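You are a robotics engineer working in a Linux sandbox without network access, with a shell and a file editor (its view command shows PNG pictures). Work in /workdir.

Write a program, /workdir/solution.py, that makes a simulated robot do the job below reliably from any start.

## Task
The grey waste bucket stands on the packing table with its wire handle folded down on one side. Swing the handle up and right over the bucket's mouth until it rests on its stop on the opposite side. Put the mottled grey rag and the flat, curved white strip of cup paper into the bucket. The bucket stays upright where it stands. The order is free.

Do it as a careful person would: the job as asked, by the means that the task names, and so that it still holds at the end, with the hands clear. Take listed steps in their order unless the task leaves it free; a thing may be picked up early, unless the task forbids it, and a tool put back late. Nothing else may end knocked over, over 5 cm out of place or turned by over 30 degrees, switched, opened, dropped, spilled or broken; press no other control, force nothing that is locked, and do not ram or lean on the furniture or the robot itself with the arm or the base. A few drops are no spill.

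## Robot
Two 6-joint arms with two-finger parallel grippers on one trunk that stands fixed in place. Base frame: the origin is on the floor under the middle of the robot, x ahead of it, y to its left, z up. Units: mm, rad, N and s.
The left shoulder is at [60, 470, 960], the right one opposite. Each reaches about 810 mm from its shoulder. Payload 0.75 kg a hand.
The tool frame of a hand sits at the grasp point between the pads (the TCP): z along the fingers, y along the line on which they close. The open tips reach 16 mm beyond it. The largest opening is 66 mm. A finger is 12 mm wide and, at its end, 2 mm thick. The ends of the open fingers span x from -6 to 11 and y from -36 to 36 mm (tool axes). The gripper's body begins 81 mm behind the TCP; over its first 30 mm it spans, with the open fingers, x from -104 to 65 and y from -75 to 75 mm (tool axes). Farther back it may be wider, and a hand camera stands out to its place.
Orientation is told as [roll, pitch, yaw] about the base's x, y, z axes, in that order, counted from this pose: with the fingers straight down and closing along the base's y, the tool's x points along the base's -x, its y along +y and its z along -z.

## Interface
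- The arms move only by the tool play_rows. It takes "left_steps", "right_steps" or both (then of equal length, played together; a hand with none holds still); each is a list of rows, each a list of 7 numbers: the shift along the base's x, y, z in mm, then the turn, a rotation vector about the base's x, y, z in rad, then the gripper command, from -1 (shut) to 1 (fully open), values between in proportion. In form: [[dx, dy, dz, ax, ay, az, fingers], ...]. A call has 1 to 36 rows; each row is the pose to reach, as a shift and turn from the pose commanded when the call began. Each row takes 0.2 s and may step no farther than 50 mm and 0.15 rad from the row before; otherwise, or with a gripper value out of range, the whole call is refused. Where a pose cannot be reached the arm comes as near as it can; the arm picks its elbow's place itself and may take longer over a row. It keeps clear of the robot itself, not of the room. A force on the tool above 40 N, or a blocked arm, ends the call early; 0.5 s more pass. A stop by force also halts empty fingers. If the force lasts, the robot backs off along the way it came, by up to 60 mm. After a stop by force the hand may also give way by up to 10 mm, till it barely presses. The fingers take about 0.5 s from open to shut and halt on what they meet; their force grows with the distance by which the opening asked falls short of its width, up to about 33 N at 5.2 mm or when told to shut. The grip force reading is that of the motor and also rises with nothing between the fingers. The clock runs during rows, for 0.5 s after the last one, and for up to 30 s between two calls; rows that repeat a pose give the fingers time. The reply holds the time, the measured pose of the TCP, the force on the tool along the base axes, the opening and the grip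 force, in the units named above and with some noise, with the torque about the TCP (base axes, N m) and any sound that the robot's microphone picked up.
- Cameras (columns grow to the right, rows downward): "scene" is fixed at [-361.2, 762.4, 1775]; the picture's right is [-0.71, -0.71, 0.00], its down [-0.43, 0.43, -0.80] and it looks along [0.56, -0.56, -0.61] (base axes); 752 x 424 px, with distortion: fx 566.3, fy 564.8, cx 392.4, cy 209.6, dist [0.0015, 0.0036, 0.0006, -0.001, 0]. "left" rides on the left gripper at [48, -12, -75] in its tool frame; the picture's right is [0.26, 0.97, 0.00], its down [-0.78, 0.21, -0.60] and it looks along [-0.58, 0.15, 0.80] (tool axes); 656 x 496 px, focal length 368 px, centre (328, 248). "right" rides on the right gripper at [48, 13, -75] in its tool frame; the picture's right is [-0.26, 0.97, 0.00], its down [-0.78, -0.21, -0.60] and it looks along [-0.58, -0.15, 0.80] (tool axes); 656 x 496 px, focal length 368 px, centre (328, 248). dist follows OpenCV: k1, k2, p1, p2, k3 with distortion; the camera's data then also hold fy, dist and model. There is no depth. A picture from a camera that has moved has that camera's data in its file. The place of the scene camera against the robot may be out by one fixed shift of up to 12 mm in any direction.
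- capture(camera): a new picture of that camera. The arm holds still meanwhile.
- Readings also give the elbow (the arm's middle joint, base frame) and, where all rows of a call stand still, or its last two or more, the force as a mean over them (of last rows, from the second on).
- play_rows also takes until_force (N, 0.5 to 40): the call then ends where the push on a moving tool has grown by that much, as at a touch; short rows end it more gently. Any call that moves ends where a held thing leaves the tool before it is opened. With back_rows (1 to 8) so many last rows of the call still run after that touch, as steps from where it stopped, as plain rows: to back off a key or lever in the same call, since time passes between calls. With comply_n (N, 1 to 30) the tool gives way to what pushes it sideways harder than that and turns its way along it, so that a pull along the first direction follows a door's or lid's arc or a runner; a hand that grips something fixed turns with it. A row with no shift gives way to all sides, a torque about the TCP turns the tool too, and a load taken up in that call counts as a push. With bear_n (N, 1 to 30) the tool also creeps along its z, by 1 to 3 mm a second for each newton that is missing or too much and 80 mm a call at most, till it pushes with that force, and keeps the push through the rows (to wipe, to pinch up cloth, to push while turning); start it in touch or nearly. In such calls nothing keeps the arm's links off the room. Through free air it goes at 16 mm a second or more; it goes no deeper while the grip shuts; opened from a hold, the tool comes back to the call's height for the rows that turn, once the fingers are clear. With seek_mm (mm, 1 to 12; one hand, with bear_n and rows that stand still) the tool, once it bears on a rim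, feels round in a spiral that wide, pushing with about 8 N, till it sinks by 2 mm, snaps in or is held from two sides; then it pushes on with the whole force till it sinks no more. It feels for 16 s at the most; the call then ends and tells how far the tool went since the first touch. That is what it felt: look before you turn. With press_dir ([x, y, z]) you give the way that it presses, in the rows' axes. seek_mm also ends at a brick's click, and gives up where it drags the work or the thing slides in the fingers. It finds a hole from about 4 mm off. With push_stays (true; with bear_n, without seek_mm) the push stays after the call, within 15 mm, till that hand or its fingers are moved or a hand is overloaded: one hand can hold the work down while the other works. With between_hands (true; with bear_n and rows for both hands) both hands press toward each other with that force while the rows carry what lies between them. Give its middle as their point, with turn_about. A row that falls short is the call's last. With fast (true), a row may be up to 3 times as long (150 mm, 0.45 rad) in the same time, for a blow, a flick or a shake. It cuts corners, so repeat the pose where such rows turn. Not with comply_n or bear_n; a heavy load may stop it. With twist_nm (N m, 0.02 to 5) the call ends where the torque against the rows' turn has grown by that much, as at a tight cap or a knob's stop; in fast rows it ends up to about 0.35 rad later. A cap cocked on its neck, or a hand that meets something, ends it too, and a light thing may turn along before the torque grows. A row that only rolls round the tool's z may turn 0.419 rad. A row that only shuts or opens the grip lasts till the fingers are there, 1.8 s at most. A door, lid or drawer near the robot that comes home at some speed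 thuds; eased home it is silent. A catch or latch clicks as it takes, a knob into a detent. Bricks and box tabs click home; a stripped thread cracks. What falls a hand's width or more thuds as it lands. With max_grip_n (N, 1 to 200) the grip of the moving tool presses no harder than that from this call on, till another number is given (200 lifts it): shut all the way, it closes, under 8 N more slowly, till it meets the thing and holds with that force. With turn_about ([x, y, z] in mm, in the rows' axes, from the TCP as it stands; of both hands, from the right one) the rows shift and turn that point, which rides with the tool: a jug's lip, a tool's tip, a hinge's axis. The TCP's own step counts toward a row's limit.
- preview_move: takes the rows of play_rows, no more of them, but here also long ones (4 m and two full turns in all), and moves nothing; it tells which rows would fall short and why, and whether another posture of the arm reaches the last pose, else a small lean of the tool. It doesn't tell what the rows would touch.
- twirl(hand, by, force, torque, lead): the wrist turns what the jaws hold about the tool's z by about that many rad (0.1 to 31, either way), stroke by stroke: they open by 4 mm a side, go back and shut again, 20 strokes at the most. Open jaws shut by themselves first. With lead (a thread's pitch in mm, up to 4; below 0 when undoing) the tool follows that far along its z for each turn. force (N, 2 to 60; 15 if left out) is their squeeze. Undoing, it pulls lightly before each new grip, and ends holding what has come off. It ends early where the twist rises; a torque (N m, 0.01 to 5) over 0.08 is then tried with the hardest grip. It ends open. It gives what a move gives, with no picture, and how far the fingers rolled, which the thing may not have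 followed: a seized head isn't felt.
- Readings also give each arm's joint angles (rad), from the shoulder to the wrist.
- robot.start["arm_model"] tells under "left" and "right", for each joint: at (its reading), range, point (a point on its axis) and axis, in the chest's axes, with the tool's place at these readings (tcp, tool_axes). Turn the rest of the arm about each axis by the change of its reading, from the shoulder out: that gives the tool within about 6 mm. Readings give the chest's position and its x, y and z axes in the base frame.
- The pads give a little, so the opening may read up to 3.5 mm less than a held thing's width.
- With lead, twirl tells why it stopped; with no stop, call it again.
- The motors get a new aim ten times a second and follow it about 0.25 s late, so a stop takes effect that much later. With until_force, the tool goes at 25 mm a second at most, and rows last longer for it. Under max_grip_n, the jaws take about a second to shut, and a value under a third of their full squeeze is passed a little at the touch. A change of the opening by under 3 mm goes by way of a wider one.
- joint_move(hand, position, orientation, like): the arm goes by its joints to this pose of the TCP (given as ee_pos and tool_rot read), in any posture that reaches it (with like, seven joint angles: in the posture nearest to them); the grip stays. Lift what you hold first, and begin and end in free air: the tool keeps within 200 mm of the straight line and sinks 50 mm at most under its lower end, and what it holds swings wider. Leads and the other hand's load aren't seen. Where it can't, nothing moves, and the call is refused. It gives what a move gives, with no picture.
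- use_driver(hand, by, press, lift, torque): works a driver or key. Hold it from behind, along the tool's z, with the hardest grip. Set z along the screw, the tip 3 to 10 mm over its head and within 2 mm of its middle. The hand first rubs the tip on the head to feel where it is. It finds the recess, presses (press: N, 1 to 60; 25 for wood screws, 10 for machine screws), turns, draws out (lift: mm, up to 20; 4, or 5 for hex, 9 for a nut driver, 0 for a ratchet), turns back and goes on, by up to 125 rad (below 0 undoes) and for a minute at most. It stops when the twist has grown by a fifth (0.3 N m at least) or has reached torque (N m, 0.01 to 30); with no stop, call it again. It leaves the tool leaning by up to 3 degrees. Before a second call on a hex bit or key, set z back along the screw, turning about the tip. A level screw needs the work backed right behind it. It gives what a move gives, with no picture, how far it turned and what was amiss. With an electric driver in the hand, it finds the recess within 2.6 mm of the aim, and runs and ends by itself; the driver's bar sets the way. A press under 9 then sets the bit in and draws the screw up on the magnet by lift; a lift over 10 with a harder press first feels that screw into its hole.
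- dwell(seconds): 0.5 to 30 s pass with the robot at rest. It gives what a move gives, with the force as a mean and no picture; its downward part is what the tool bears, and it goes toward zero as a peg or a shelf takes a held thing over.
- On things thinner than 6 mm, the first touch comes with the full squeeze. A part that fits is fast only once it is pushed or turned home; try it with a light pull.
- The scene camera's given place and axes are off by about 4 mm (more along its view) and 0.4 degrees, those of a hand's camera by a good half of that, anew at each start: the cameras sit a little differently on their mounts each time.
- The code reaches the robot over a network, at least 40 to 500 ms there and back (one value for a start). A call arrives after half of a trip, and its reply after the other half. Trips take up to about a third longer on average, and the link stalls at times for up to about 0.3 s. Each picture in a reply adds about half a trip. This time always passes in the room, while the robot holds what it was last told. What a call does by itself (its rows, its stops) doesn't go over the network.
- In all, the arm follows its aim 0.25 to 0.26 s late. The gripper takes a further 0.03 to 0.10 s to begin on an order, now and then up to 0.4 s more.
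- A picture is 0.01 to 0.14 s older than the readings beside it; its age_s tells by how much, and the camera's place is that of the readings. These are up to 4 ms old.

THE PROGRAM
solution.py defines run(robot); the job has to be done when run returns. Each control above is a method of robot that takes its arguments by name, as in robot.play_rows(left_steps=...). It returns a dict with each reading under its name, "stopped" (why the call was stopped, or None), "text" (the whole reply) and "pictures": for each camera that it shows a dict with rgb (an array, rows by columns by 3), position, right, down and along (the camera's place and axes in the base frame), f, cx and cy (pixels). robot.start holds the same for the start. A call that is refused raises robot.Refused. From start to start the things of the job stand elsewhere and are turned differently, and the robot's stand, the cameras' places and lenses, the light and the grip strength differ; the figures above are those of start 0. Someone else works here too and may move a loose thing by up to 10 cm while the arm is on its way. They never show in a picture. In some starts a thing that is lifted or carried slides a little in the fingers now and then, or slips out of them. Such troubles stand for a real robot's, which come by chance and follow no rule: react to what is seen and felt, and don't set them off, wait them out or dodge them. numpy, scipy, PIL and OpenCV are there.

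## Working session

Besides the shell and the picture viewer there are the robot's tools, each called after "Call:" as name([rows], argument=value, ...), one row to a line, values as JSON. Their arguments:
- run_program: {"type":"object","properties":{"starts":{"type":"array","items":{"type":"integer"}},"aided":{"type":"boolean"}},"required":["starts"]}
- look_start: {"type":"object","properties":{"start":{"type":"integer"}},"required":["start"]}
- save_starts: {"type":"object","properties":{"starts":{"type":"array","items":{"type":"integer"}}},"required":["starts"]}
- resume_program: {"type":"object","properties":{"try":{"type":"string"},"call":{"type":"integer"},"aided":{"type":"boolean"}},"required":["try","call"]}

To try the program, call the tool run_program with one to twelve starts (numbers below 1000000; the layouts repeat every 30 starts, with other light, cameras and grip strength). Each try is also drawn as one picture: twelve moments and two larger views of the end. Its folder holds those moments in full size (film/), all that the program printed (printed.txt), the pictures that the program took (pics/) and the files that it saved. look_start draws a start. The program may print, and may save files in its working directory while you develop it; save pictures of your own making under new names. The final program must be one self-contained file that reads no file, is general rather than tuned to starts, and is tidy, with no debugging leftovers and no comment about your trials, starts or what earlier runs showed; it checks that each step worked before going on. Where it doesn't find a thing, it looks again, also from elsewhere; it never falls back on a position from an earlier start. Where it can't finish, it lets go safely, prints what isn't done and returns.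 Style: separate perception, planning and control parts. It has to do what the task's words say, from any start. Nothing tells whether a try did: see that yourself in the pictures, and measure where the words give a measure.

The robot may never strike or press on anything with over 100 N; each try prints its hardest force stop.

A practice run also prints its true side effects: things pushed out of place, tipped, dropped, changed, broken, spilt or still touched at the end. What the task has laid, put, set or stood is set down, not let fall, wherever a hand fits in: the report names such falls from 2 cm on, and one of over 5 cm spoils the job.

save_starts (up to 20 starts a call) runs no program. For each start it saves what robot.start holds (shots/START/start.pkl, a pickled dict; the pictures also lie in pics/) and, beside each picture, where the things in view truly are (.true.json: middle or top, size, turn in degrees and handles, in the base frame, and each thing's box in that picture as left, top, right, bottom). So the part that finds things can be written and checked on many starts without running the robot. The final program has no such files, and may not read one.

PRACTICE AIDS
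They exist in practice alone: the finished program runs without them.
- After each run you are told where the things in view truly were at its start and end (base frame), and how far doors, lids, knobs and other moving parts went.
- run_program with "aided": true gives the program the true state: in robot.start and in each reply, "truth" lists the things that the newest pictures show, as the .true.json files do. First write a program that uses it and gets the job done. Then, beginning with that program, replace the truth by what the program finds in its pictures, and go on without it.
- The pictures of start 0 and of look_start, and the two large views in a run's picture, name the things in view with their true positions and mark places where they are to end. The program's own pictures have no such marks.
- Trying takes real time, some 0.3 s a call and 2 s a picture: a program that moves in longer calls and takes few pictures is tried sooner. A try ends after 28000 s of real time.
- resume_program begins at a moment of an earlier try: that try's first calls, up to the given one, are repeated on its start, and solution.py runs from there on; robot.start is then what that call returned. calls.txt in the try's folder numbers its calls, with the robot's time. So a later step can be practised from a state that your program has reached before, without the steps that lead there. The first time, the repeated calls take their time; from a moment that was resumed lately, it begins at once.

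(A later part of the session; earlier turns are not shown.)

View /workdir/v/a.png

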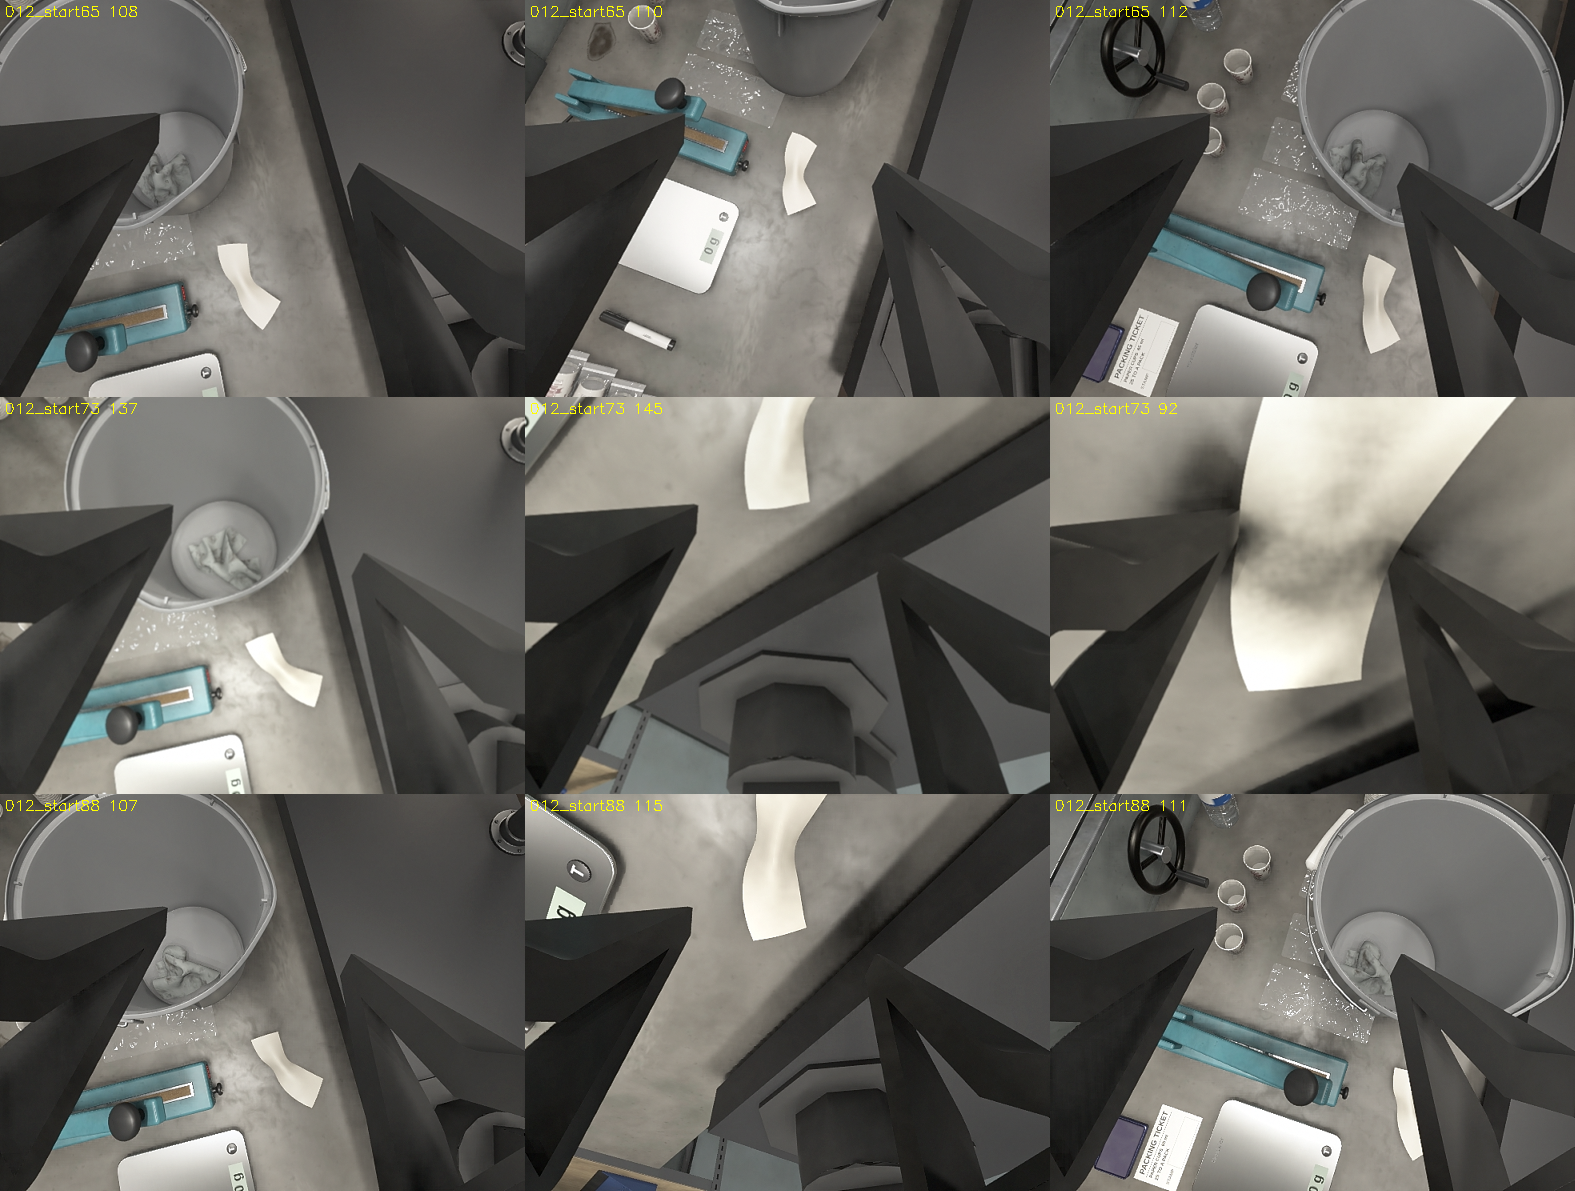

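```bash
cd /workdir; ls; ls dev dev/parts; cat dev/build.sh; wc -l dev/parts/*; cat dev/parts/a_base*
```

```text
dev
pics
runs
shots
solution.py
start0
v
dev:
__pycache__
build.sh
crop.py
data.py
drive.py
exp1.py
exp2.py
exp3.py
exp4.py
exp5.py
fit0.py
fit1.pkl
fit1.py
fit2.py
fit3.pkl
fit3.py
fit4.pkl
fit4.py
fit5.py
fit6.pkl
fit6.py
geo.py
hull.py
kin.py
lib0.py
mont.py
mover.py
ov.py
parts
plan0.py
plan1.py
plan2.py
rec.py
replay.py
s011.pkl
s011b.pkl
sheet.py
sol.py
sol011.py
t1.py
t10.py
t11.py
t12.py
t13.py
t14.py
t15.py
t16.py
t17.py
t18.pkl
t18.py
t19.py
t2.py
t20.py
t21.py
t22.py
t23.py
t24.py
t25.py
t26.py
t27.py
t3.py
t4.py
t5.pkl
t5.py
t6.py
t7.py
t8.py
t9.py
tips.py
variant

dev/parts:
a_base.py
b_see.py
c_swing.py
d_arm.py
e_job.py
#!/bin/bash
cd /workdir/dev; python3 - <<'P'
import glob
open('/workdir/dev/sol.py','w').write('\n\n'.join(open(f).read() for f in sorted(glob.glob('/workdir/dev/parts/*.py'))))
P
  209 dev/parts/a_base.py
  498 dev/parts/b_see.py
  272 dev/parts/c_swing.py
  182 dev/parts/d_arm.py
  303 dev/parts/e_job.py
 1464 total
"""Swing the waste bucket's handle over, then put the rag and the paper strip in.

Units are mm and rad, in the robot's base frame unless a name says otherwise.
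The file has four parts: models, perception, planning and control.
"""
import itertools
from collections import namedtuple

import cv2
import numpy as np
from scipy import ndimage
from scipy.optimize import least_squares
from scipy.signal import fftconvolve
from scipy.spatial.transform import Rotation

# =============================================================================
# Models: geometry, the robot, the things of the job
# =============================================================================

X, Y, Z = np.eye(3)
DOWN = np.diag([-1.0, 1.0, -1.0])        # tool axes at roll = pitch = yaw = 0


def unit(v):
    return np.asarray(v, float) / np.linalg.norm(v)


def turn(vector):
    return Rotation.from_rotvec(vector).as_matrix()


def turn_vector(matrix):
    return Rotation.from_matrix(matrix).as_rotvec()


def about_z(angle):
    c, s = np.cos(angle), np.sin(angle)
    return np.array([[c, -s, 0], [s, c, 0], [0, 0, 1]])


def about_y(angle):
    c, s = np.cos(angle), np.sin(angle)
    return np.array([[c, 0, s], [0, 1, 0], [-s, 0, c]])


def level(angle):
    """The horizontal unit vector with this heading."""
    return np.array([np.cos(angle), np.sin(angle), 0.0])


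def wrap(angle):
    return (angle + np.pi) % (2 * np.pi) - np.pi


def axes_from(z, y):
    """Axes with this z, and with y as near to the given one as it can be."""
    z = unit(z)
    y = unit(y - z * np.dot(y, z))
    return np.column_stack([np.cross(y, z), y, z])


class Pose(namedtuple("Pose", "p R")):
    """A frame: its origin, and its axes as the columns of R."""

    def place(self, points):
        return self.p + np.asarray(points, float) @ self.R.T

    def local(self, points):
        return (np.asarray(points, float) - self.p) @ self.R

    def __matmul__(self, other):
        return Pose(self.place(other.p), self.R @ other.R)

    def inverse(self):
        return Pose(-self.p @ self.R, self.R.T)

    def shifted(self, shift):
        return Pose(self.p + shift, self.R)

    def spun(self, angle):
        """The frame after a turn about its own z."""
        return Pose(self.p, self.R @ about_z(angle))

    def toward(self, other, share):
        return Pose(self.p + share * (other.p - self.p),
                    turn(share * turn_vector(other.R @ self.R.T)) @ self.R)

    def line_to(self, other, step=15.0, angle=0.08):
        """Evenly spaced poses from here (left out) to the other pose."""
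        need = max(np.linalg.norm(other.p - self.p) / step,
                   np.linalg.norm(turn_vector(other.R @ self.R.T)) / angle)
        count = max(1, int(np.ceil(need)))
        return [self.toward(other, k / count) for k in range(1, count + 1)]


# ---- the arms ---------------------------------------------------------------

SIDES = ("left", "right")
SHOULDER = {"left": np.array([60.0, 470, 960]), "right": np.array([60.0, -470, 960])}
JOINT_SIGN = {"left": np.array([-1, 1, 1, -1, 1, -1]), "right": np.ones(6)}
UPPER_ARM, FOREARM, WRIST_TO_TCP, ELBOW_BEND = 305.9, 300.0, 200.0, 0.1974
JOINT_LOW = np.array([-3.054, -1.815, 0.035, -3.054, -1.8326, -3.054])
JOINT_HIGH = np.array([3.054, 1.2217, 3.1067, 3.054, 2.199, 3.054])
REST = np.array([0.0, -0.335, 1.585, 0.0, 1.9, 0.0])
FULL_OPENING = 66.0
TIP_Z, TIP_X = 16.0, (-4.0, 9.0)         # the edge of a fingertip in tool axes
# Each hand's camera, and its line of sight through the wide gap between the fingers, in tool axes.
EYE = {"left": np.array([48.0, -12.5, -75]), "right": np.array([48.0, 12.5, -75])}
GAZE = {"left": unit([-0.70, 0.185, 0.69]), "right": unit([-0.70, -0.185, 0.69])}


def arm_chain(side, q):
    """Elbow, wrist and tool pose at these joint angles."""
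    heading = about_z(q[0])
    elbow = SHOULDER[side] + heading @ about_y(q[1] + ELBOW_BEND)[:, 2] * UPPER_ARM
    forearm = heading @ about_y(q[1] + q[2])
    wrist = elbow + forearm[:, 2] * FOREARM
    axes = forearm @ about_z(q[3]) @ about_y(q[4]) @ about_z(q[5])
    return elbow, wrist, Pose(wrist + axes[:, 2] * WRIST_TO_TCP, axes)


def tool_pose(side, q):
    return arm_chain(side, q)[2]


def postures(side, pose):
    """The joint angles (none, one or two sets) that put the tool at this pose."""
    reach = pose.p - pose.R[:, 2] * WRIST_TO_TCP - SHOULDER[side]
    length = np.linalg.norm(reach)
    if not 60 < length < UPPER_ARM + FOREARM:
        return []
    heading = np.arctan2(reach[1], reach[0])
    slope = np.arctan2(np.hypot(*reach[:2]), reach[2])
    excess = UPPER_ARM ** 2 - FOREARM ** 2
    upper = slope - np.arccos((length ** 2 + excess) / (2 * UPPER_ARM * length))
    fore = slope + np.arccos((length ** 2 - excess) / (2 * FOREARM * length))
    rest = (about_z(heading) @ about_y(fore)).T @ pose.R
    bend = np.arccos(np.clip(rest[2, 2], -1, 1))
    first, last = np.arctan2(rest[1, 2], rest[0, 2]), np.arctan2(rest[2, 1], -rest[2, 0])
    wrists = (first, bend, last), (wrap(first + np.pi), -bend, wrap(last + np.pi))
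    found = [np.array([heading, upper - ELBOW_BEND, fore - upper + ELBOW_BEND, *w]) for w in wrists]
    return [q for q in found if joint_room(q) > 0]


def joint_room(q):
    return min((q - JOINT_LOW).min(), (JOINT_HIGH - q).min())


def box_points(x, y, z, counts):
    return np.array(list(itertools.product(*(np.linspace(*span, n) for span, n in zip((x, y, z), counts)))))


HAND_BODY = np.vstack([
    box_points((-28, 28), (-77, 77), (-102, -60), (3, 7, 2)),       # finger rail
    box_points((-108, -60), (-23, 23), (-125, -80), (3, 3, 2)),     # bracket
    box_points((45, 65), (-24, 24), (-92, -70), (2, 3, 2)),         # camera
    box_points((-33, 33), (-35, 35), (-225, -110), (3, 3, 5))])     # wrist


def finger_points(opening):
    """Points on the two wedge-shaped fingers, in tool axes."""
    points = []
    for share in np.linspace(0, 1, 5):
        for x in (TIP_X[0] - 12 * share, TIP_X[1] + 16 * share):
            for y in (opening / 2, opening / 2 + 2 + 25 * share):
                points += [(x, sign * y, TIP_Z - 71 * share) for sign in (-1, 1)]
    return np.array(points)


# ---- the table and the things on it -----------------------------------------

TABLE_Z = 750.0
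TABLE_SPAN = ((150.0, 700.0), (-620.0, 620.0))       # the part of it that the arms serve
PLATFORM_EDGE, PLATFORM_TOP = 160.0, 900.0           # the robot's platform overhangs the table

# The paper's frame lies in the middle of the strip: x runs along it, y away from the centre of its arc.
PAPER_RADIUS, PAPER_WIDTH, PAPER_ARC = 196.0, 56.0, np.radians(44)
PAPER_AREA, RAG_AREA = PAPER_RADIUS * PAPER_ARC * PAPER_WIDTH, 140.0 ** 2

# The bucket's frame lies in the middle of the handle's hinge line: z is up, y
# runs along that line and x points to the side where the handle starts.
HINGE_Z = 995.0
RIM_TOP, RIM_OUTER, RIM_INNER = 21.0, 140.0, 131.0
# Circles of the bucket that show as edges, as (radius, height).
CREST, LIP, LEDGE, FLOOR = (136.2, 20.7), (140.0, 16.0), (135.3, 11.5), (101.5, -241.0)
SPOUT_REACH, SPOUT_WIDTH = 9.5, 0.26                 # a bulge of the rim, square to the hinge line
WIRE_RADIUS, WIRE_THICKNESS = 145.6, 4.0
GRIP_LENGTH, GRIP_RADIUS = 90.0, 10.5                # the white roller in the middle of the wire
HANDLE_REACH = WIRE_RADIUS + GRIP_RADIUS
FIRST_STOP, LAST_STOP = np.radians(-3), np.radians(183)  # the handle's swing on its two stops


def paper_point(angle, outward=0.0):
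    """A point of the strip, by its angle along the arc and its distance from the middle line."""
    angle, radius = np.broadcast_arrays(angle, PAPER_RADIUS + np.asarray(outward))
    return np.stack([radius * np.sin(angle), radius * np.cos(angle) - PAPER_RADIUS, 0 * angle], -1)


def handle_point(swing, along):
    """A point of the wire; swing counts from the starting side, along from the hinge at -y."""
    out = WIRE_RADIUS * np.sin(along)
    return np.stack([out * np.cos(swing), -WIRE_RADIUS * np.cos(along), out * np.sin(swing)], -1)


def circle(radius, height, bearings, spout=None):
    """Points on a circle of the bucket, which bulges at the spout's bearing if that is given."""
    if spout is not None:
        radius = radius + SPOUT_REACH * np.exp(-(wrap(bearings - spout) / SPOUT_WIDTH) ** 2)
    return np.stack([radius * np.cos(bearings), radius * np.sin(bearings), np.full_like(bearings, height)], -1)
```

```bash
cd /workdir; cat dev/parts/b_see*
```

```text
# =============================================================================
# Perception
# =============================================================================

# What the open fingers hide of the left hand's picture; the right one is its mirror image.
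FINGER_OUTLINES = ([(0, 145), (211, 134), (209, 165), (10, 496), (0, 496)],
                   [(458, 197), (656, 315), (656, 496), (497, 496), (446, 220)])


class View:
    """A picture together with its camera."""

    def __init__(self, picture, side=None):
        self.side = side
        self.rgb = np.asarray(picture["rgb"])[..., :3].astype(np.float32)
        self.frame = Pose(np.array(picture["position"], float),
                          np.column_stack([picture["right"], picture["down"], picture["along"]]))
        self.focal = np.array([picture["f"], picture.get("fy") or picture["f"]], float)
        self.centre = np.array([picture["cx"], picture["cy"]], float)
        self.dist = np.array(picture["dist"], float) if picture.get("dist") is not None else None
        self.free = np.ones(self.rgb.shape[:2], np.uint8)
        if side:
            cv2.fillPoly(self.free, [np.array(outline) for outline in FINGER_OUTLINES], 0)
            self.free = cv2.erode(self.free, np.ones((23, 23), np.uint8))[:, ::1 if side == "left" else -1]
        self.free[:3] = self.free[-3:] = self.free[:, :3] = self.free[:, -3:] = 0
        self._blurred = ndimage.gaussian_filter(np.log(self.rgb.mean(2) + 12), 0.8)

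    def blank(self, points):
        """Ignore the part of the picture that a convex thing with these points covers."""
        local = self.frame.local(points)
        outline = self.pixels(local[local[:, 2] > 15]).astype(np.int32)
        if len(outline):
            self.free = cv2.fillConvexPoly(self.free.copy(), cv2.convexHull(outline), 0)

    def pixels(self, local):
        """Where points, given in the camera's frame, lie in the picture."""
        flat = local[..., :2] / np.maximum(local[..., 2:], 1.0)
        if self.dist is not None:
            k1, k2, p1, p2, k3 = self.dist
            x, y = flat[..., 0], flat[..., 1]
            r = np.minimum(x * x + y * y, 2.0)
            gain = 1 + r * (k1 + r * (k2 + r * k3))
            flat = np.stack([x * gain + 2 * p1 * x * y + p2 * (r + 2 * x * x),
                             y * gain + 2 * p2 * x * y + p1 * (r + 2 * y * y)], -1)
        return flat * self.focal + self.centre

    def project(self, points):
        return self.pixels(self.frame.local(points))

    def shows(self, pixels):
        rows, columns = self.free.shape
        return self.free[np.clip(pixels[..., 1], 0, rows - 1).astype(int),
                         np.clip(pixels[..., 0], 0, columns - 1).astype(int)] > 0

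    def colours(self, points):
        """The log colours at these points, and whether the picture shows them."""
        local = self.frame.local(points)
        pixels = self.pixels(local).astype(np.float32)
        shown = self.shows(pixels) & (local[..., 2] > 1)
        return np.log(cv2.remap(self.rgb, pixels, None, cv2.INTER_LINEAR) + 4), shown

    def brightness(self, pixels):
        """Log brightness at these places, so that differences are contrasts."""
        return ndimage.map_coordinates(self._blurred, [pixels[..., 1], pixels[..., 0]], order=1, mode="nearest")


# ---- fitting a model to the edges in a picture ------------------------------
# A mark is a short piece of an expected edge or bright line. Its sign is +1 if
# the picture gets brighter toward tangent x (direction to the camera), -1 if it
# gets darker, and 0 for a bright line of the given width.

Marks = namedtuple("Marks", "points tangents signs widths")
PROFILE_STEP = 0.5


def marks_on(curve, where, sign=0, width=0.0):
    points = curve(where)
    tangents = curve(where + 1e-3) - points
    return Marks(points, tangents / np.linalg.norm(tangents, axis=-1, keepdims=True),
                 np.full(len(points), sign), np.full(len(points), width))


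def joined(*groups):
    return Marks(*(np.concatenate(field) for field in zip(*groups)))


def chosen(marks, keep):
    return Marks(*(field[keep] for field in marks))


def profiles(view, marks, pose, reach):
    """For each mark: its place, its normal, and how well each spot along that normal suits it."""
    points = pose.place(marks.points)
    place = view.project(points)
    along = view.project(points + marks.tangents @ pose.R.T) - place
    normal = along[:, ::-1] * [-1, 1] / (np.linalg.norm(along, axis=1, keepdims=True) + 1e-9)
    half = marks.widths / 2 * view.focal[0] / np.linalg.norm(points - view.frame.p, axis=1)
    offsets = np.arange(-reach, reach + 0.1, PROFILE_STEP)

    def sample(shift):
        spots = place[:, None] + (offsets + np.reshape(shift, (-1, 1)))[..., None] * normal[:, None]
        return view.brightness(spots)

    before, after = sample(-half - 1.3), sample(half + 1.3)
    middle = (sample(-half / 2) + sample(0.0) + sample(half / 2)) / 3
    signs = marks.signs[:, None]
    contrast = np.where(signs == 0, middle - (before + after) / 2 - np.abs(after - before) / 4, signs * (after - before))
    peak = (contrast >= np.roll(contrast, 1, 1)) & (contrast > np.roll(contrast, -1, 1)) & (contrast > 0)
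    peak[:, [0, -1]] = False
    shown = view.shows(place[:, None] + offsets[:, None] * normal[:, None])
    return place, normal, np.tanh(contrast / 0.2) ** 2 * peak * shown


def widened(suits, blur):
    spread = np.arange(-int(2 * blur / PROFILE_STEP), int(2 * blur / PROFILE_STEP) + 1) * PROFILE_STEP / blur
    return np.maximum(ndimage.grey_dilation(suits, structure=-0.25 * spread[None] ** 2, mode="constant"), 0)


def support(view, marks, pose, blur=1.2, least=30):
    """How well the picture bears out the marks that it can show (0 to 1); fewer than least count for less."""
    place, _, suits = profiles(view, marks, pose, np.ceil(2 * blur) + 1)
    scores = widened(suits, blur)[view.shows(place), suits.shape[1] // 2]
    return scores.sum() / max(len(scores), least)


def nudged(pose, change, pivot):
    """The pose after a turn about the pivot (change[:3]) and a shift (change[3:])."""
    return Pose(pivot + turn(change[:3]) @ (pose.p - pivot) + change[3:], turn(change[:3]) @ pose.R)


def fit_pose(view, model, guess, pivot, spread, seed=0):
    """Search round the guess for the pose at which the model's marks suit the picture best.

    model(pose) gives the marks that can be seen at that pose. Spread holds the
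    expected errors of the guess: three turns about the pivot, then three shifts.
    """
    rng = np.random.default_rng(seed)
    found, width = np.zeros(6), 1.0
    for _ in range(3):
        pose = nudged(guess, found * spread, pivot)
        marks = model(pose)
        marks = chosen(marks, view.shows(view.project(pose.place(marks.points))))
        if len(marks.points) < 12:
            return pose, 0.0
        place = view.project(pose.place(marks.points))
        slopes = np.array([view.project(nudged(guess, (found + 0.01 * axis) * spread, pivot).place(marks.points))
                           - place for axis in np.eye(6)]) / 0.01
        reach = np.ceil(np.clip(1.6 * width * np.median(np.linalg.norm(slopes, axis=(0, 2))) + 5, 7, 60))
        _, normal, suits = profiles(view, marks, pose, reach)
        slopes = (slopes * normal).sum(-1)
        trials = found + width * rng.normal(size=(2500, 6))
        trials[0] = found
        for blur in np.geomspace(max(reach / 7, 1.2), 0.8, 9):
            table = np.pad(widened(suits, blur), ((0, 0), (1, 1)))
            spots = np.clip(np.rint(((trials - found) @ slopes + reach) / PROFILE_STEP) + 1, 0, table.shape[1] - 1)
            merit = table[np.arange(len(table)), spots.astype(int)].sum(1) - 0.6 * (trials ** 2).sum(1)
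            order = np.argsort(-merit)[:60]
            best = trials[order]
            pick = rng.integers(0, len(best), (3, 900))
            trials = np.vstack([best, best[pick[0]] + 0.5 * (best[pick[1]] - best[pick[2]])
                                + 0.006 * rng.normal(size=(900, 6))])
        found, width = best[0], width / 3
    return nudged(guess, found * spread, pivot), merit[order[0]]


def best_fit(view, model, guess, pivot, spread):
    return max((fit_pose(view, model, guess, pivot, spread, seed) for seed in range(3)), key=lambda fit: fit[1])[0]


def doubt(angle, shift):
    """A spread for fit_pose."""
    return np.array([angle] * 3 + [shift] * 3, float)


# ---- the robot's own errors -------------------------------------------------

def fingertip_marks():
    """The outline of the two open fingertips against a brighter background, in tool axes."""
    outline = np.array([(14.2, 41.2, -5.5), (9.0, 35, 16.5), (9.0, 33, 16.5), (-0.7, 33, 16.5), (-4.7, 33, -5.5)])
    groups = []
    for sign, first in itertools.product((-1, 1), (0, 2, 3)):
        a, b = outline[first:first + 2] * [1, sign, 1]
        groups.append(marks_on(lambda t: a + t[:, None] * (b - a), np.linspace(0.15, 0.85, 8), sign))
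    return joined(*groups)


def find_fingers(picture, tool):
    """How far from their nominal place the open fingers show in a hand's picture, in tool axes; or None."""
    view, marks = View(picture), fingertip_marks()
    seen, merit = fit_pose(view, lambda _: marks, tool, view.frame.p, doubt(0.002, 2.0))
    return tool.local(seen.p) if merit > 0.5 * len(marks.points) else None


# The bucket's pose in tool axes, seen at these joint readings; unmoved since the sighting before, or not.
Sighting = namedtuple("Sighting", "side angles seen unmoved")


class Calibration:
    """The offsets of both arms' joint readings.

    They are learned from sightings of the bucket, which is level, has a known
    height and mostly stands where it stood at the sighting before.
    """

    SPREAD = np.array([0.02, 0.02, 0.02, 0.05, 0.04, 0.04])

    def __init__(self):
        self.offsets = {side: np.zeros(6) for side in SIDES}     # true angles less their readings
        self.sightings = []

    def misfit(self, values, sightings):
        offsets = dict(zip(SIDES, values.reshape(2, 6)))
        rows, before = [offsets[side] / self.SPREAD for side in SIDES], None
        for side, angles, seen, unmoved in sightings:
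            bucket = tool_pose(side, angles + offsets[side]) @ seen
            distance = np.linalg.norm(seen.p - EYE[side])
            rows += [bucket.R[:2, 2] / 0.007, (bucket.p[2:] - HINGE_Z) / (0.5 + 0.012 * distance)]
            if unmoved and before is not None:
                rows.append((bucket.p - before.p)[:2] / (2 + 0.004 * distance))
            before = bucket
        return np.concatenate(rows)

    def add(self, side, angles, seen):
        options = [self.sightings + [Sighting(side, angles, seen, unmoved)] for unmoved in (False, True)]
        fits = [least_squares(self.misfit, np.concatenate([self.offsets[side] for side in SIDES]), args=(option,),
                              loss="soft_l1", f_scale=2.0, x_scale=0.01, ftol=1e-4) for option in options]
        unmoved = int(fits[1].cost < fits[0].cost + 5)
        self.sightings, self.offsets = options[unmoved], dict(zip(SIDES, fits[unmoved].x.reshape(2, 6)))


# ---- the bucket -------------------------------------------------------------

AROUND = np.radians(np.arange(-180, 180, 3.0))
FAIR_FIT, GOOD_FIT, SURE_FIT = 0.4, 0.5, 0.72


def hidden_by_bucket(points, eye):
    """Which points outside the bucket it hides from the eye; all in the bucket's frame."""
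    line = points[:, None] + np.linspace(0, 1, 40)[:, None] ** 2 * (eye - points)[:, None]
    wall = np.interp(line[..., 2], (FLOOR[1], 10, LIP[1], RIM_TOP), (FLOOR[0], 134, LIP[0], CREST[0]))
    return ((np.hypot(line[..., 0], line[..., 1]) < wall) & (line[..., 2] < RIM_TOP)).any(1)


def sight_radius(points, eye, height):
    """How far from the bucket's axis the lines of sight through the points pass at this height."""
    at = points + ((height - points[..., 2]) / (eye[2] - points[..., 2]))[..., None] * (eye - points)
    return np.hypot(at[..., 0], at[..., 1])


def body_marks(eye, spout):
    """The edges of the bucket's body that the eye can see."""
    outward = circle(1, 0, AROUND) @ eye - CREST[0]
    slope = np.degrees(np.arctan2(eye[2] - CREST[1], outward))     # under 90: seen from outside
    floor = marks_on(lambda a: circle(*FLOOR, a), AROUND[::2], -1)
    return joined(marks_on(lambda a: circle(*CREST, a, spout), AROUND, +1),
                  marks_on(lambda a: circle(*LIP, a, spout), AROUND[slope < 70], -1),
                  marks_on(lambda a: circle(*LEDGE, a, spout), AROUND[slope > 120], -1),
                  chosen(floor, sight_radius(floor.points, eye, RIM_TOP) < RIM_INNER - 3))


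def handle_marks(eye, swing):
    """The wire and the roller's outline, where the bucket neither hides them nor shows like edges."""
    middle = handle_point(swing, np.pi / 2)
    across = GRIP_RADIUS * unit(np.cross(Y, eye - middle))
    spots = np.linspace(-0.4, 0.4, 12) * GRIP_LENGTH
    marks = joined(marks_on(lambda a: handle_point(swing, a), np.radians(np.r_[10:68:2.5, 112.5:171:2.5]),
                            0, WIRE_THICKNESS),
                   marks_on(lambda t: middle + across + t[:, None] * Y, spots, -1),
                   marks_on(lambda t: middle - across + t[:, None] * Y, spots, +1))
    radii = np.array([sight_radius(marks.points, eye, height) for height in (LEDGE[1], RIM_TOP)])
    on_rim = (radii.max(0) > RIM_INNER - 2) & (radii.min(0) < RIM_OUTER + 2.5)
    return chosen(marks, ~on_rim & ~hidden_by_bucket(marks.points, eye))


def bucket_model(view, spout, swings=(FIRST_STOP, LAST_STOP)):
    """The marks of the body and of a handle at each of these swings, as a function of the bucket's pose."""
    def model(pose):
        eye = pose.local(view.frame.p)
        return joined(body_marks(eye, spout), *(handle_marks(eye, swing) for swing in swings))

    return model


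def fit_bucket(view, guess, spout, spread, pivot, swings=(FIRST_STOP, LAST_STOP)):
    """The bucket's pose near the guess, and how well the picture bears its body out (0 to 1)."""
    pose = best_fit(view, bucket_model(view, spout, swings), guess, pivot, spread)
    return pose, support(view, body_marks(pose.local(view.frame.p), spout), pose)


def plane_grid(spans, height, cell):
    """Points on a level plane, as rows of equal x."""
    x, y = np.meshgrid(*(np.arange(*span, cell) for span in spans), indexing="ij")
    return np.stack([x, y, np.full_like(x, height)], -1)


def rim_candidates(view, count=3, cell=2.5):
    """The places where a view from above shows a ring of edges of the rim's size."""
    grid = plane_grid(((50, 850), (-450, 550)), HINGE_Z + RIM_TOP, cell)
    colours, shown = view.colours(grid)
    dx, dy = np.gradient(ndimage.gaussian_filter(colours.mean(2), 0.7))
    size = np.hypot(dx, dy)
    edges = ((dx + 1j * dy) / (size + 1e-6)) ** 2 * np.tanh(size / 0.04) * ndimage.binary_erosion(shown, iterations=2)
    span = np.arange(-64, 65) * cell
    spoke = span[:, None] + 1j * span
    ring = np.exp(-((np.abs(spoke) - CREST[0]) / 7) ** 2 - 2j * np.angle(spoke))
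    votes = fftconvolve(edges, ring, mode="same").real
    peaks = np.argwhere(votes == ndimage.maximum_filter(votes, 9))
    peaks = peaks[np.argsort(-votes[tuple(peaks.T)])[:count]]
    return [grid[tuple(peak)] - RIM_TOP * Z for peak in peaks]


def search_bucket(view, axes):
    """The pose of the bucket's body in a view from above, or None. Its turn about its axis is taken from axes."""
    pose, sure = max((fit_bucket(view, Pose(spot, axes), None, doubt(0.035, 6), spot) for spot in rim_candidates(view)),
                     key=lambda fit: fit[1])
    note('   search %.2f' % sure)
    if sure < FAIR_FIT:
        return None
    # The bright wire on the near side can pass for the rim of a bucket that leans toward the eye.
    leaning_back = np.r_[0.035 * unit(np.cross(view.frame.p - pose.p, Z)), 0, 0, 0]
    outer, inner = (fit_pose(view, bucket_model(view, None), guess, guess.p, doubt(0.008, 2))
                    for guess in (pose, nudged(pose, leaning_back, pose.place(FLOOR[1] * Z))))
    note('   inner %.0f/%.0f %.1f' % (inner[1], outer[1], np.degrees(np.linalg.norm(turn_vector(inner[0].R @ outer[0].R.T)))))
    return inner[0] if inner[1] > 0.92 * outer[1] else outer[0]


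def find_spout(view, body):
    """The body's pose turned so that the spout lies at -x, and how sure that is (up to 1).

    The rim is unrolled; its edges run straight there, except on the spout's flanks.
    """
    bearings, radii = np.radians(np.arange(360.0)), np.arange(126, 144, 0.5)
    colours, shown = view.colours(body.place([circle(r, CREST[1], bearings) for r in radii]))
    edges = ndimage.gaussian_filter(colours.mean(2), (1.2, 0.7), order=(1, 0), mode=("nearest", "wrap"))
    outward, along = np.gradient(edges, radii, np.degrees(bearings))
    slope = np.clip(-(along * outward).sum(0) / ((outward ** 2).sum(0) + 1e-5), -0.8, 0.8)
    expected = np.gradient(np.linalg.norm(circle(CREST[0], 0, bearings, np.pi), axis=1))
    fits = [(shown.all(0) * (slope ** 2 - (slope - np.roll(expected, k)) ** 2)).sum() for k in range(360)]
    return body.spun(bearings[np.argmax(fits)]), max(fits) / (expected ** 2).sum()


def handle_support(view, bucket, swing):
    """How well the view bears out a handle at this swing (0 to 1)."""
    return support(view, handle_marks(bucket.local(view.frame.p), swing), bucket, 2.0, 16)


# ---- the rag and the paper --------------------------------------------------

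CELL = 2.0


def disc(radius):
    size = 2 * int(radius / CELL) + 1
    return cv2.getStructuringElement(cv2.MORPH_ELLIPSE, (size, size))


def patches(mask, least_area):
    labels, count = ndimage.label(mask)
    sizes = np.bincount(labels.ravel(), minlength=count + 1) * CELL ** 2
    return [labels == k for k in np.argsort(-sizes) if k and sizes[k] >= least_area]


def tints(colours):
    """How cyan and how green log colours are."""
    red, green, blue = np.moveaxis(colours, -1, 0)
    return np.stack([(green + blue) / 2 - red, green - (red + blue) / 2], -1)


class TableMap:
    """What a view shows of the table round a spot, as if from straight above."""

    def __init__(self, view, bucket, spot, bare_tint=None):
        self.view = view
        spans = [(max(low, middle - 320), min(high, middle + 320)) for (low, high), middle in zip(TABLE_SPAN, spot)]
        self.points = plane_grid(spans, TABLE_Z, CELL)
        colours, self.shown = view.colours(self.points)
        self.shown &= ~self.covered(view.frame.p, bucket)
        self.light = colours.mean(2)
        self.grain = np.abs(ndimage.gaussian_filter(self.light, 1.2) - ndimage.gaussian_filter(self.light, 4))
        tint = tints(ndimage.gaussian_filter(colours, (1.5, 1.5, 0)))
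        if bare_tint is None:
            bare_tint = np.median(tint[self.shown], axis=0) if self.shown.any() else np.zeros(2)
        self.bare_tint, self.tint = bare_tint, tint - bare_tint
        smooth = ndimage.gaussian_filter(self.light, 0.7)
        darkest = cv2.erode(np.where(self.shown, smooth, 9), disc(42))
        self.whiteness = (smooth - cv2.dilate(darkest * self.shown, disc(42))) * self.shown

    def cells(self, points):
        """The (row, column) under each point, as floats."""
        return (np.asarray(points)[..., :2] - self.points[0, 0, :2]) / CELL

    def covered(self, eye, bucket):
        """The cells that the bucket or the platform hides from the eye."""
        def cast(points):
            return eye + (points - eye) * ((eye[2] - TABLE_Z) / np.maximum(eye[2] - points[..., 2:], 30))

        outline = bucket.place(np.vstack([circle(WIRE_RADIUS + 12, 0, AROUND), circle(RIM_OUTER, RIM_TOP, AROUND),
                                          circle(FLOOR[0] + 8, TABLE_Z - HINGE_Z, AROUND)]))
        mask = np.zeros(self.points.shape[:2], np.uint8)
        cv2.fillConvexPoly(mask, cv2.convexHull(self.cells(cast(outline))[:, ::-1].astype(np.int32)), 1)
        return (mask > 0) | (self.points[..., 0] < cast(np.array([PLATFORM_EDGE, 0, PLATFORM_TOP]))[0])

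    def rag_coloured(self):
        cyan, green = np.moveaxis(self.tint, -1, 0)
        return self.shown & (cyan > 0.03) & (cyan < 0.14) & (cyan + 3 * green > 0.05)

    def clutter_distance(self, thing):
        """For each cell, how far away the nearest cup or tool is; the thing's own cells do not count."""
        other = (self.whiteness > 0.5) | (self.tint[..., 0] > 0.2)
        other &= self.shown & ~cv2.dilate(thing.astype(np.uint8), disc(8)).astype(bool)
        other = cv2.morphologyEx(other.astype(np.uint8), cv2.MORPH_OPEN, disc(7))
        return np.minimum(cv2.distanceTransform(1 - other, cv2.DIST_L2, 5) * CELL, 500)


Lying = namedtuple("Lying", "table mask pose")       # a thing as it was found on the table


def find_rag(table):
    """The largest mottled, bluish patch, or None."""
    mask = cv2.morphologyEx(table.rag_coloured().astype(np.uint8), cv2.MORPH_CLOSE, disc(5))
    for patch in patches(cv2.morphologyEx(mask, cv2.MORPH_OPEN, disc(9)), 0.15 * RAG_AREA):
        inner = ndimage.binary_erosion(patch, iterations=3)
        if patch.sum() * CELL ** 2 < 1.6 * RAG_AREA and np.median(table.grain[inner]) > 0.018:
            return Lying(table, patch, Pose(table.points[patch].mean(0), np.eye(3)))
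    return None


def recheck_rag(view, bucket, rag, spot):
    """The rag's pose if it still lies under the spot, else None."""
    table = TableMap(view, bucket, spot, rag.table.bare_tint)
    near = table.shown & (np.linalg.norm(table.points[..., :2] - spot[:2], axis=-1) < 28)
    return rag.pose if near.sum() < 40 or table.rag_coloured()[near].mean() > 0.45 else None


def paper_marks():
    angles, across = np.linspace(-0.47, 0.47, 26) * PAPER_ARC, np.linspace(-0.4, 0.4, 10) * PAPER_WIDTH
    return joined(*(marks for sign in (-1, 1) for marks in (
        marks_on(lambda a: paper_point(a, sign * PAPER_WIDTH / 2), angles, sign),
        marks_on(lambda t: paper_point(sign * PAPER_ARC / 2, t), across, -sign))))


def fit_paper(view, guess, shift):
    """The pose of the flat strip near the guess, or None."""
    marks = paper_marks()
    pose = best_fit(view, lambda _: marks, guess, guess.p, np.array([0.012, 0.012, 0.05, shift, shift, 4]))
    return Pose(pose.p, axes_from(Z, pose.R[:, 1])) if support(view, marks, pose) > 0.6 else None


def find_paper(table):
    """A smooth white patch with the outline of the strip, or None."""
    for threshold in (0.5, 0.35, 0.22):
        mask = cv2.morphologyEx((table.whiteness > threshold).astype(np.uint8), cv2.MORPH_OPEN, disc(7))
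        for patch in patches(mask, 0.55 * PAPER_AREA):
            if patch.sum() * CELL ** 2 > 1.5 * PAPER_AREA:
                continue
            points = table.points[patch]
            middle = points.mean(0)
            along, across, _ = np.linalg.svd(points - middle, full_matrices=False)[2]
            bow = np.polyfit((points - middle) @ along, (points - middle) @ across, 2)[0]
            axes = axes_from(Z, -np.sign(bow) * across)
            pose = fit_paper(table.view, Pose(middle + 3.5 * axes[:, 1], axes), 6)
            if pose is not None:
                return Lying(table, patch, pose)
    return None


def recheck_paper(view, bucket, paper, spot):
    """The strip's pose if it still lies about where it lay, else None."""
    return fit_paper(view, paper.pose, 5) or fit_paper(view, paper.pose, 14)


# ---- what lies in the bucket ------------------------------------------------

def bucket_inside(view, bucket):
    """Log brightness of the inside as seen from above, with masks of all that shows of it and of its floor."""
    grid = plane_grid([(-180, 180)] * 2, FLOOR[1], CELL)
    colours, shown = view.colours(bucket.place(grid))
    shown &= sight_radius(grid, bucket.local(view.frame.p), RIM_TOP) < RIM_INNER - 8
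    floor = shown & (np.hypot(grid[..., 0], grid[..., 1]) < FLOOR[0] - 12)
    return ndimage.gaussian_filter(colours.mean(2), 0.8), shown, floor


def rag_in_bucket(view, bucket):
    """Whether dark mottles and folds show on the bucket's smooth floor."""
    light, _, floor = bucket_inside(view, bucket)
    mottles = floor & (cv2.morphologyEx(light, cv2.MORPH_BLACKHAT, disc(12)) > 0.08)
    note('   mottles', mottles.sum() * CELL ** 2, floor.sum() * CELL ** 2)
    return mottles.sum() * CELL ** 2 > 400


def paper_in_bucket(view, bucket):
    """Whether something much whiter than the bucket's floor shows inside it."""
    light, shown, floor = bucket_inside(view, bucket)
    if not floor.any():
        return False
    white = shown & (light > np.median(light[floor]) + 0.2) & (cv2.morphologyEx(light, cv2.MORPH_TOPHAT, disc(42)) > 0.25)
    note('   white', white.sum() * CELL ** 2)
    return bool(patches(white, 0.18 * PAPER_AREA))
```

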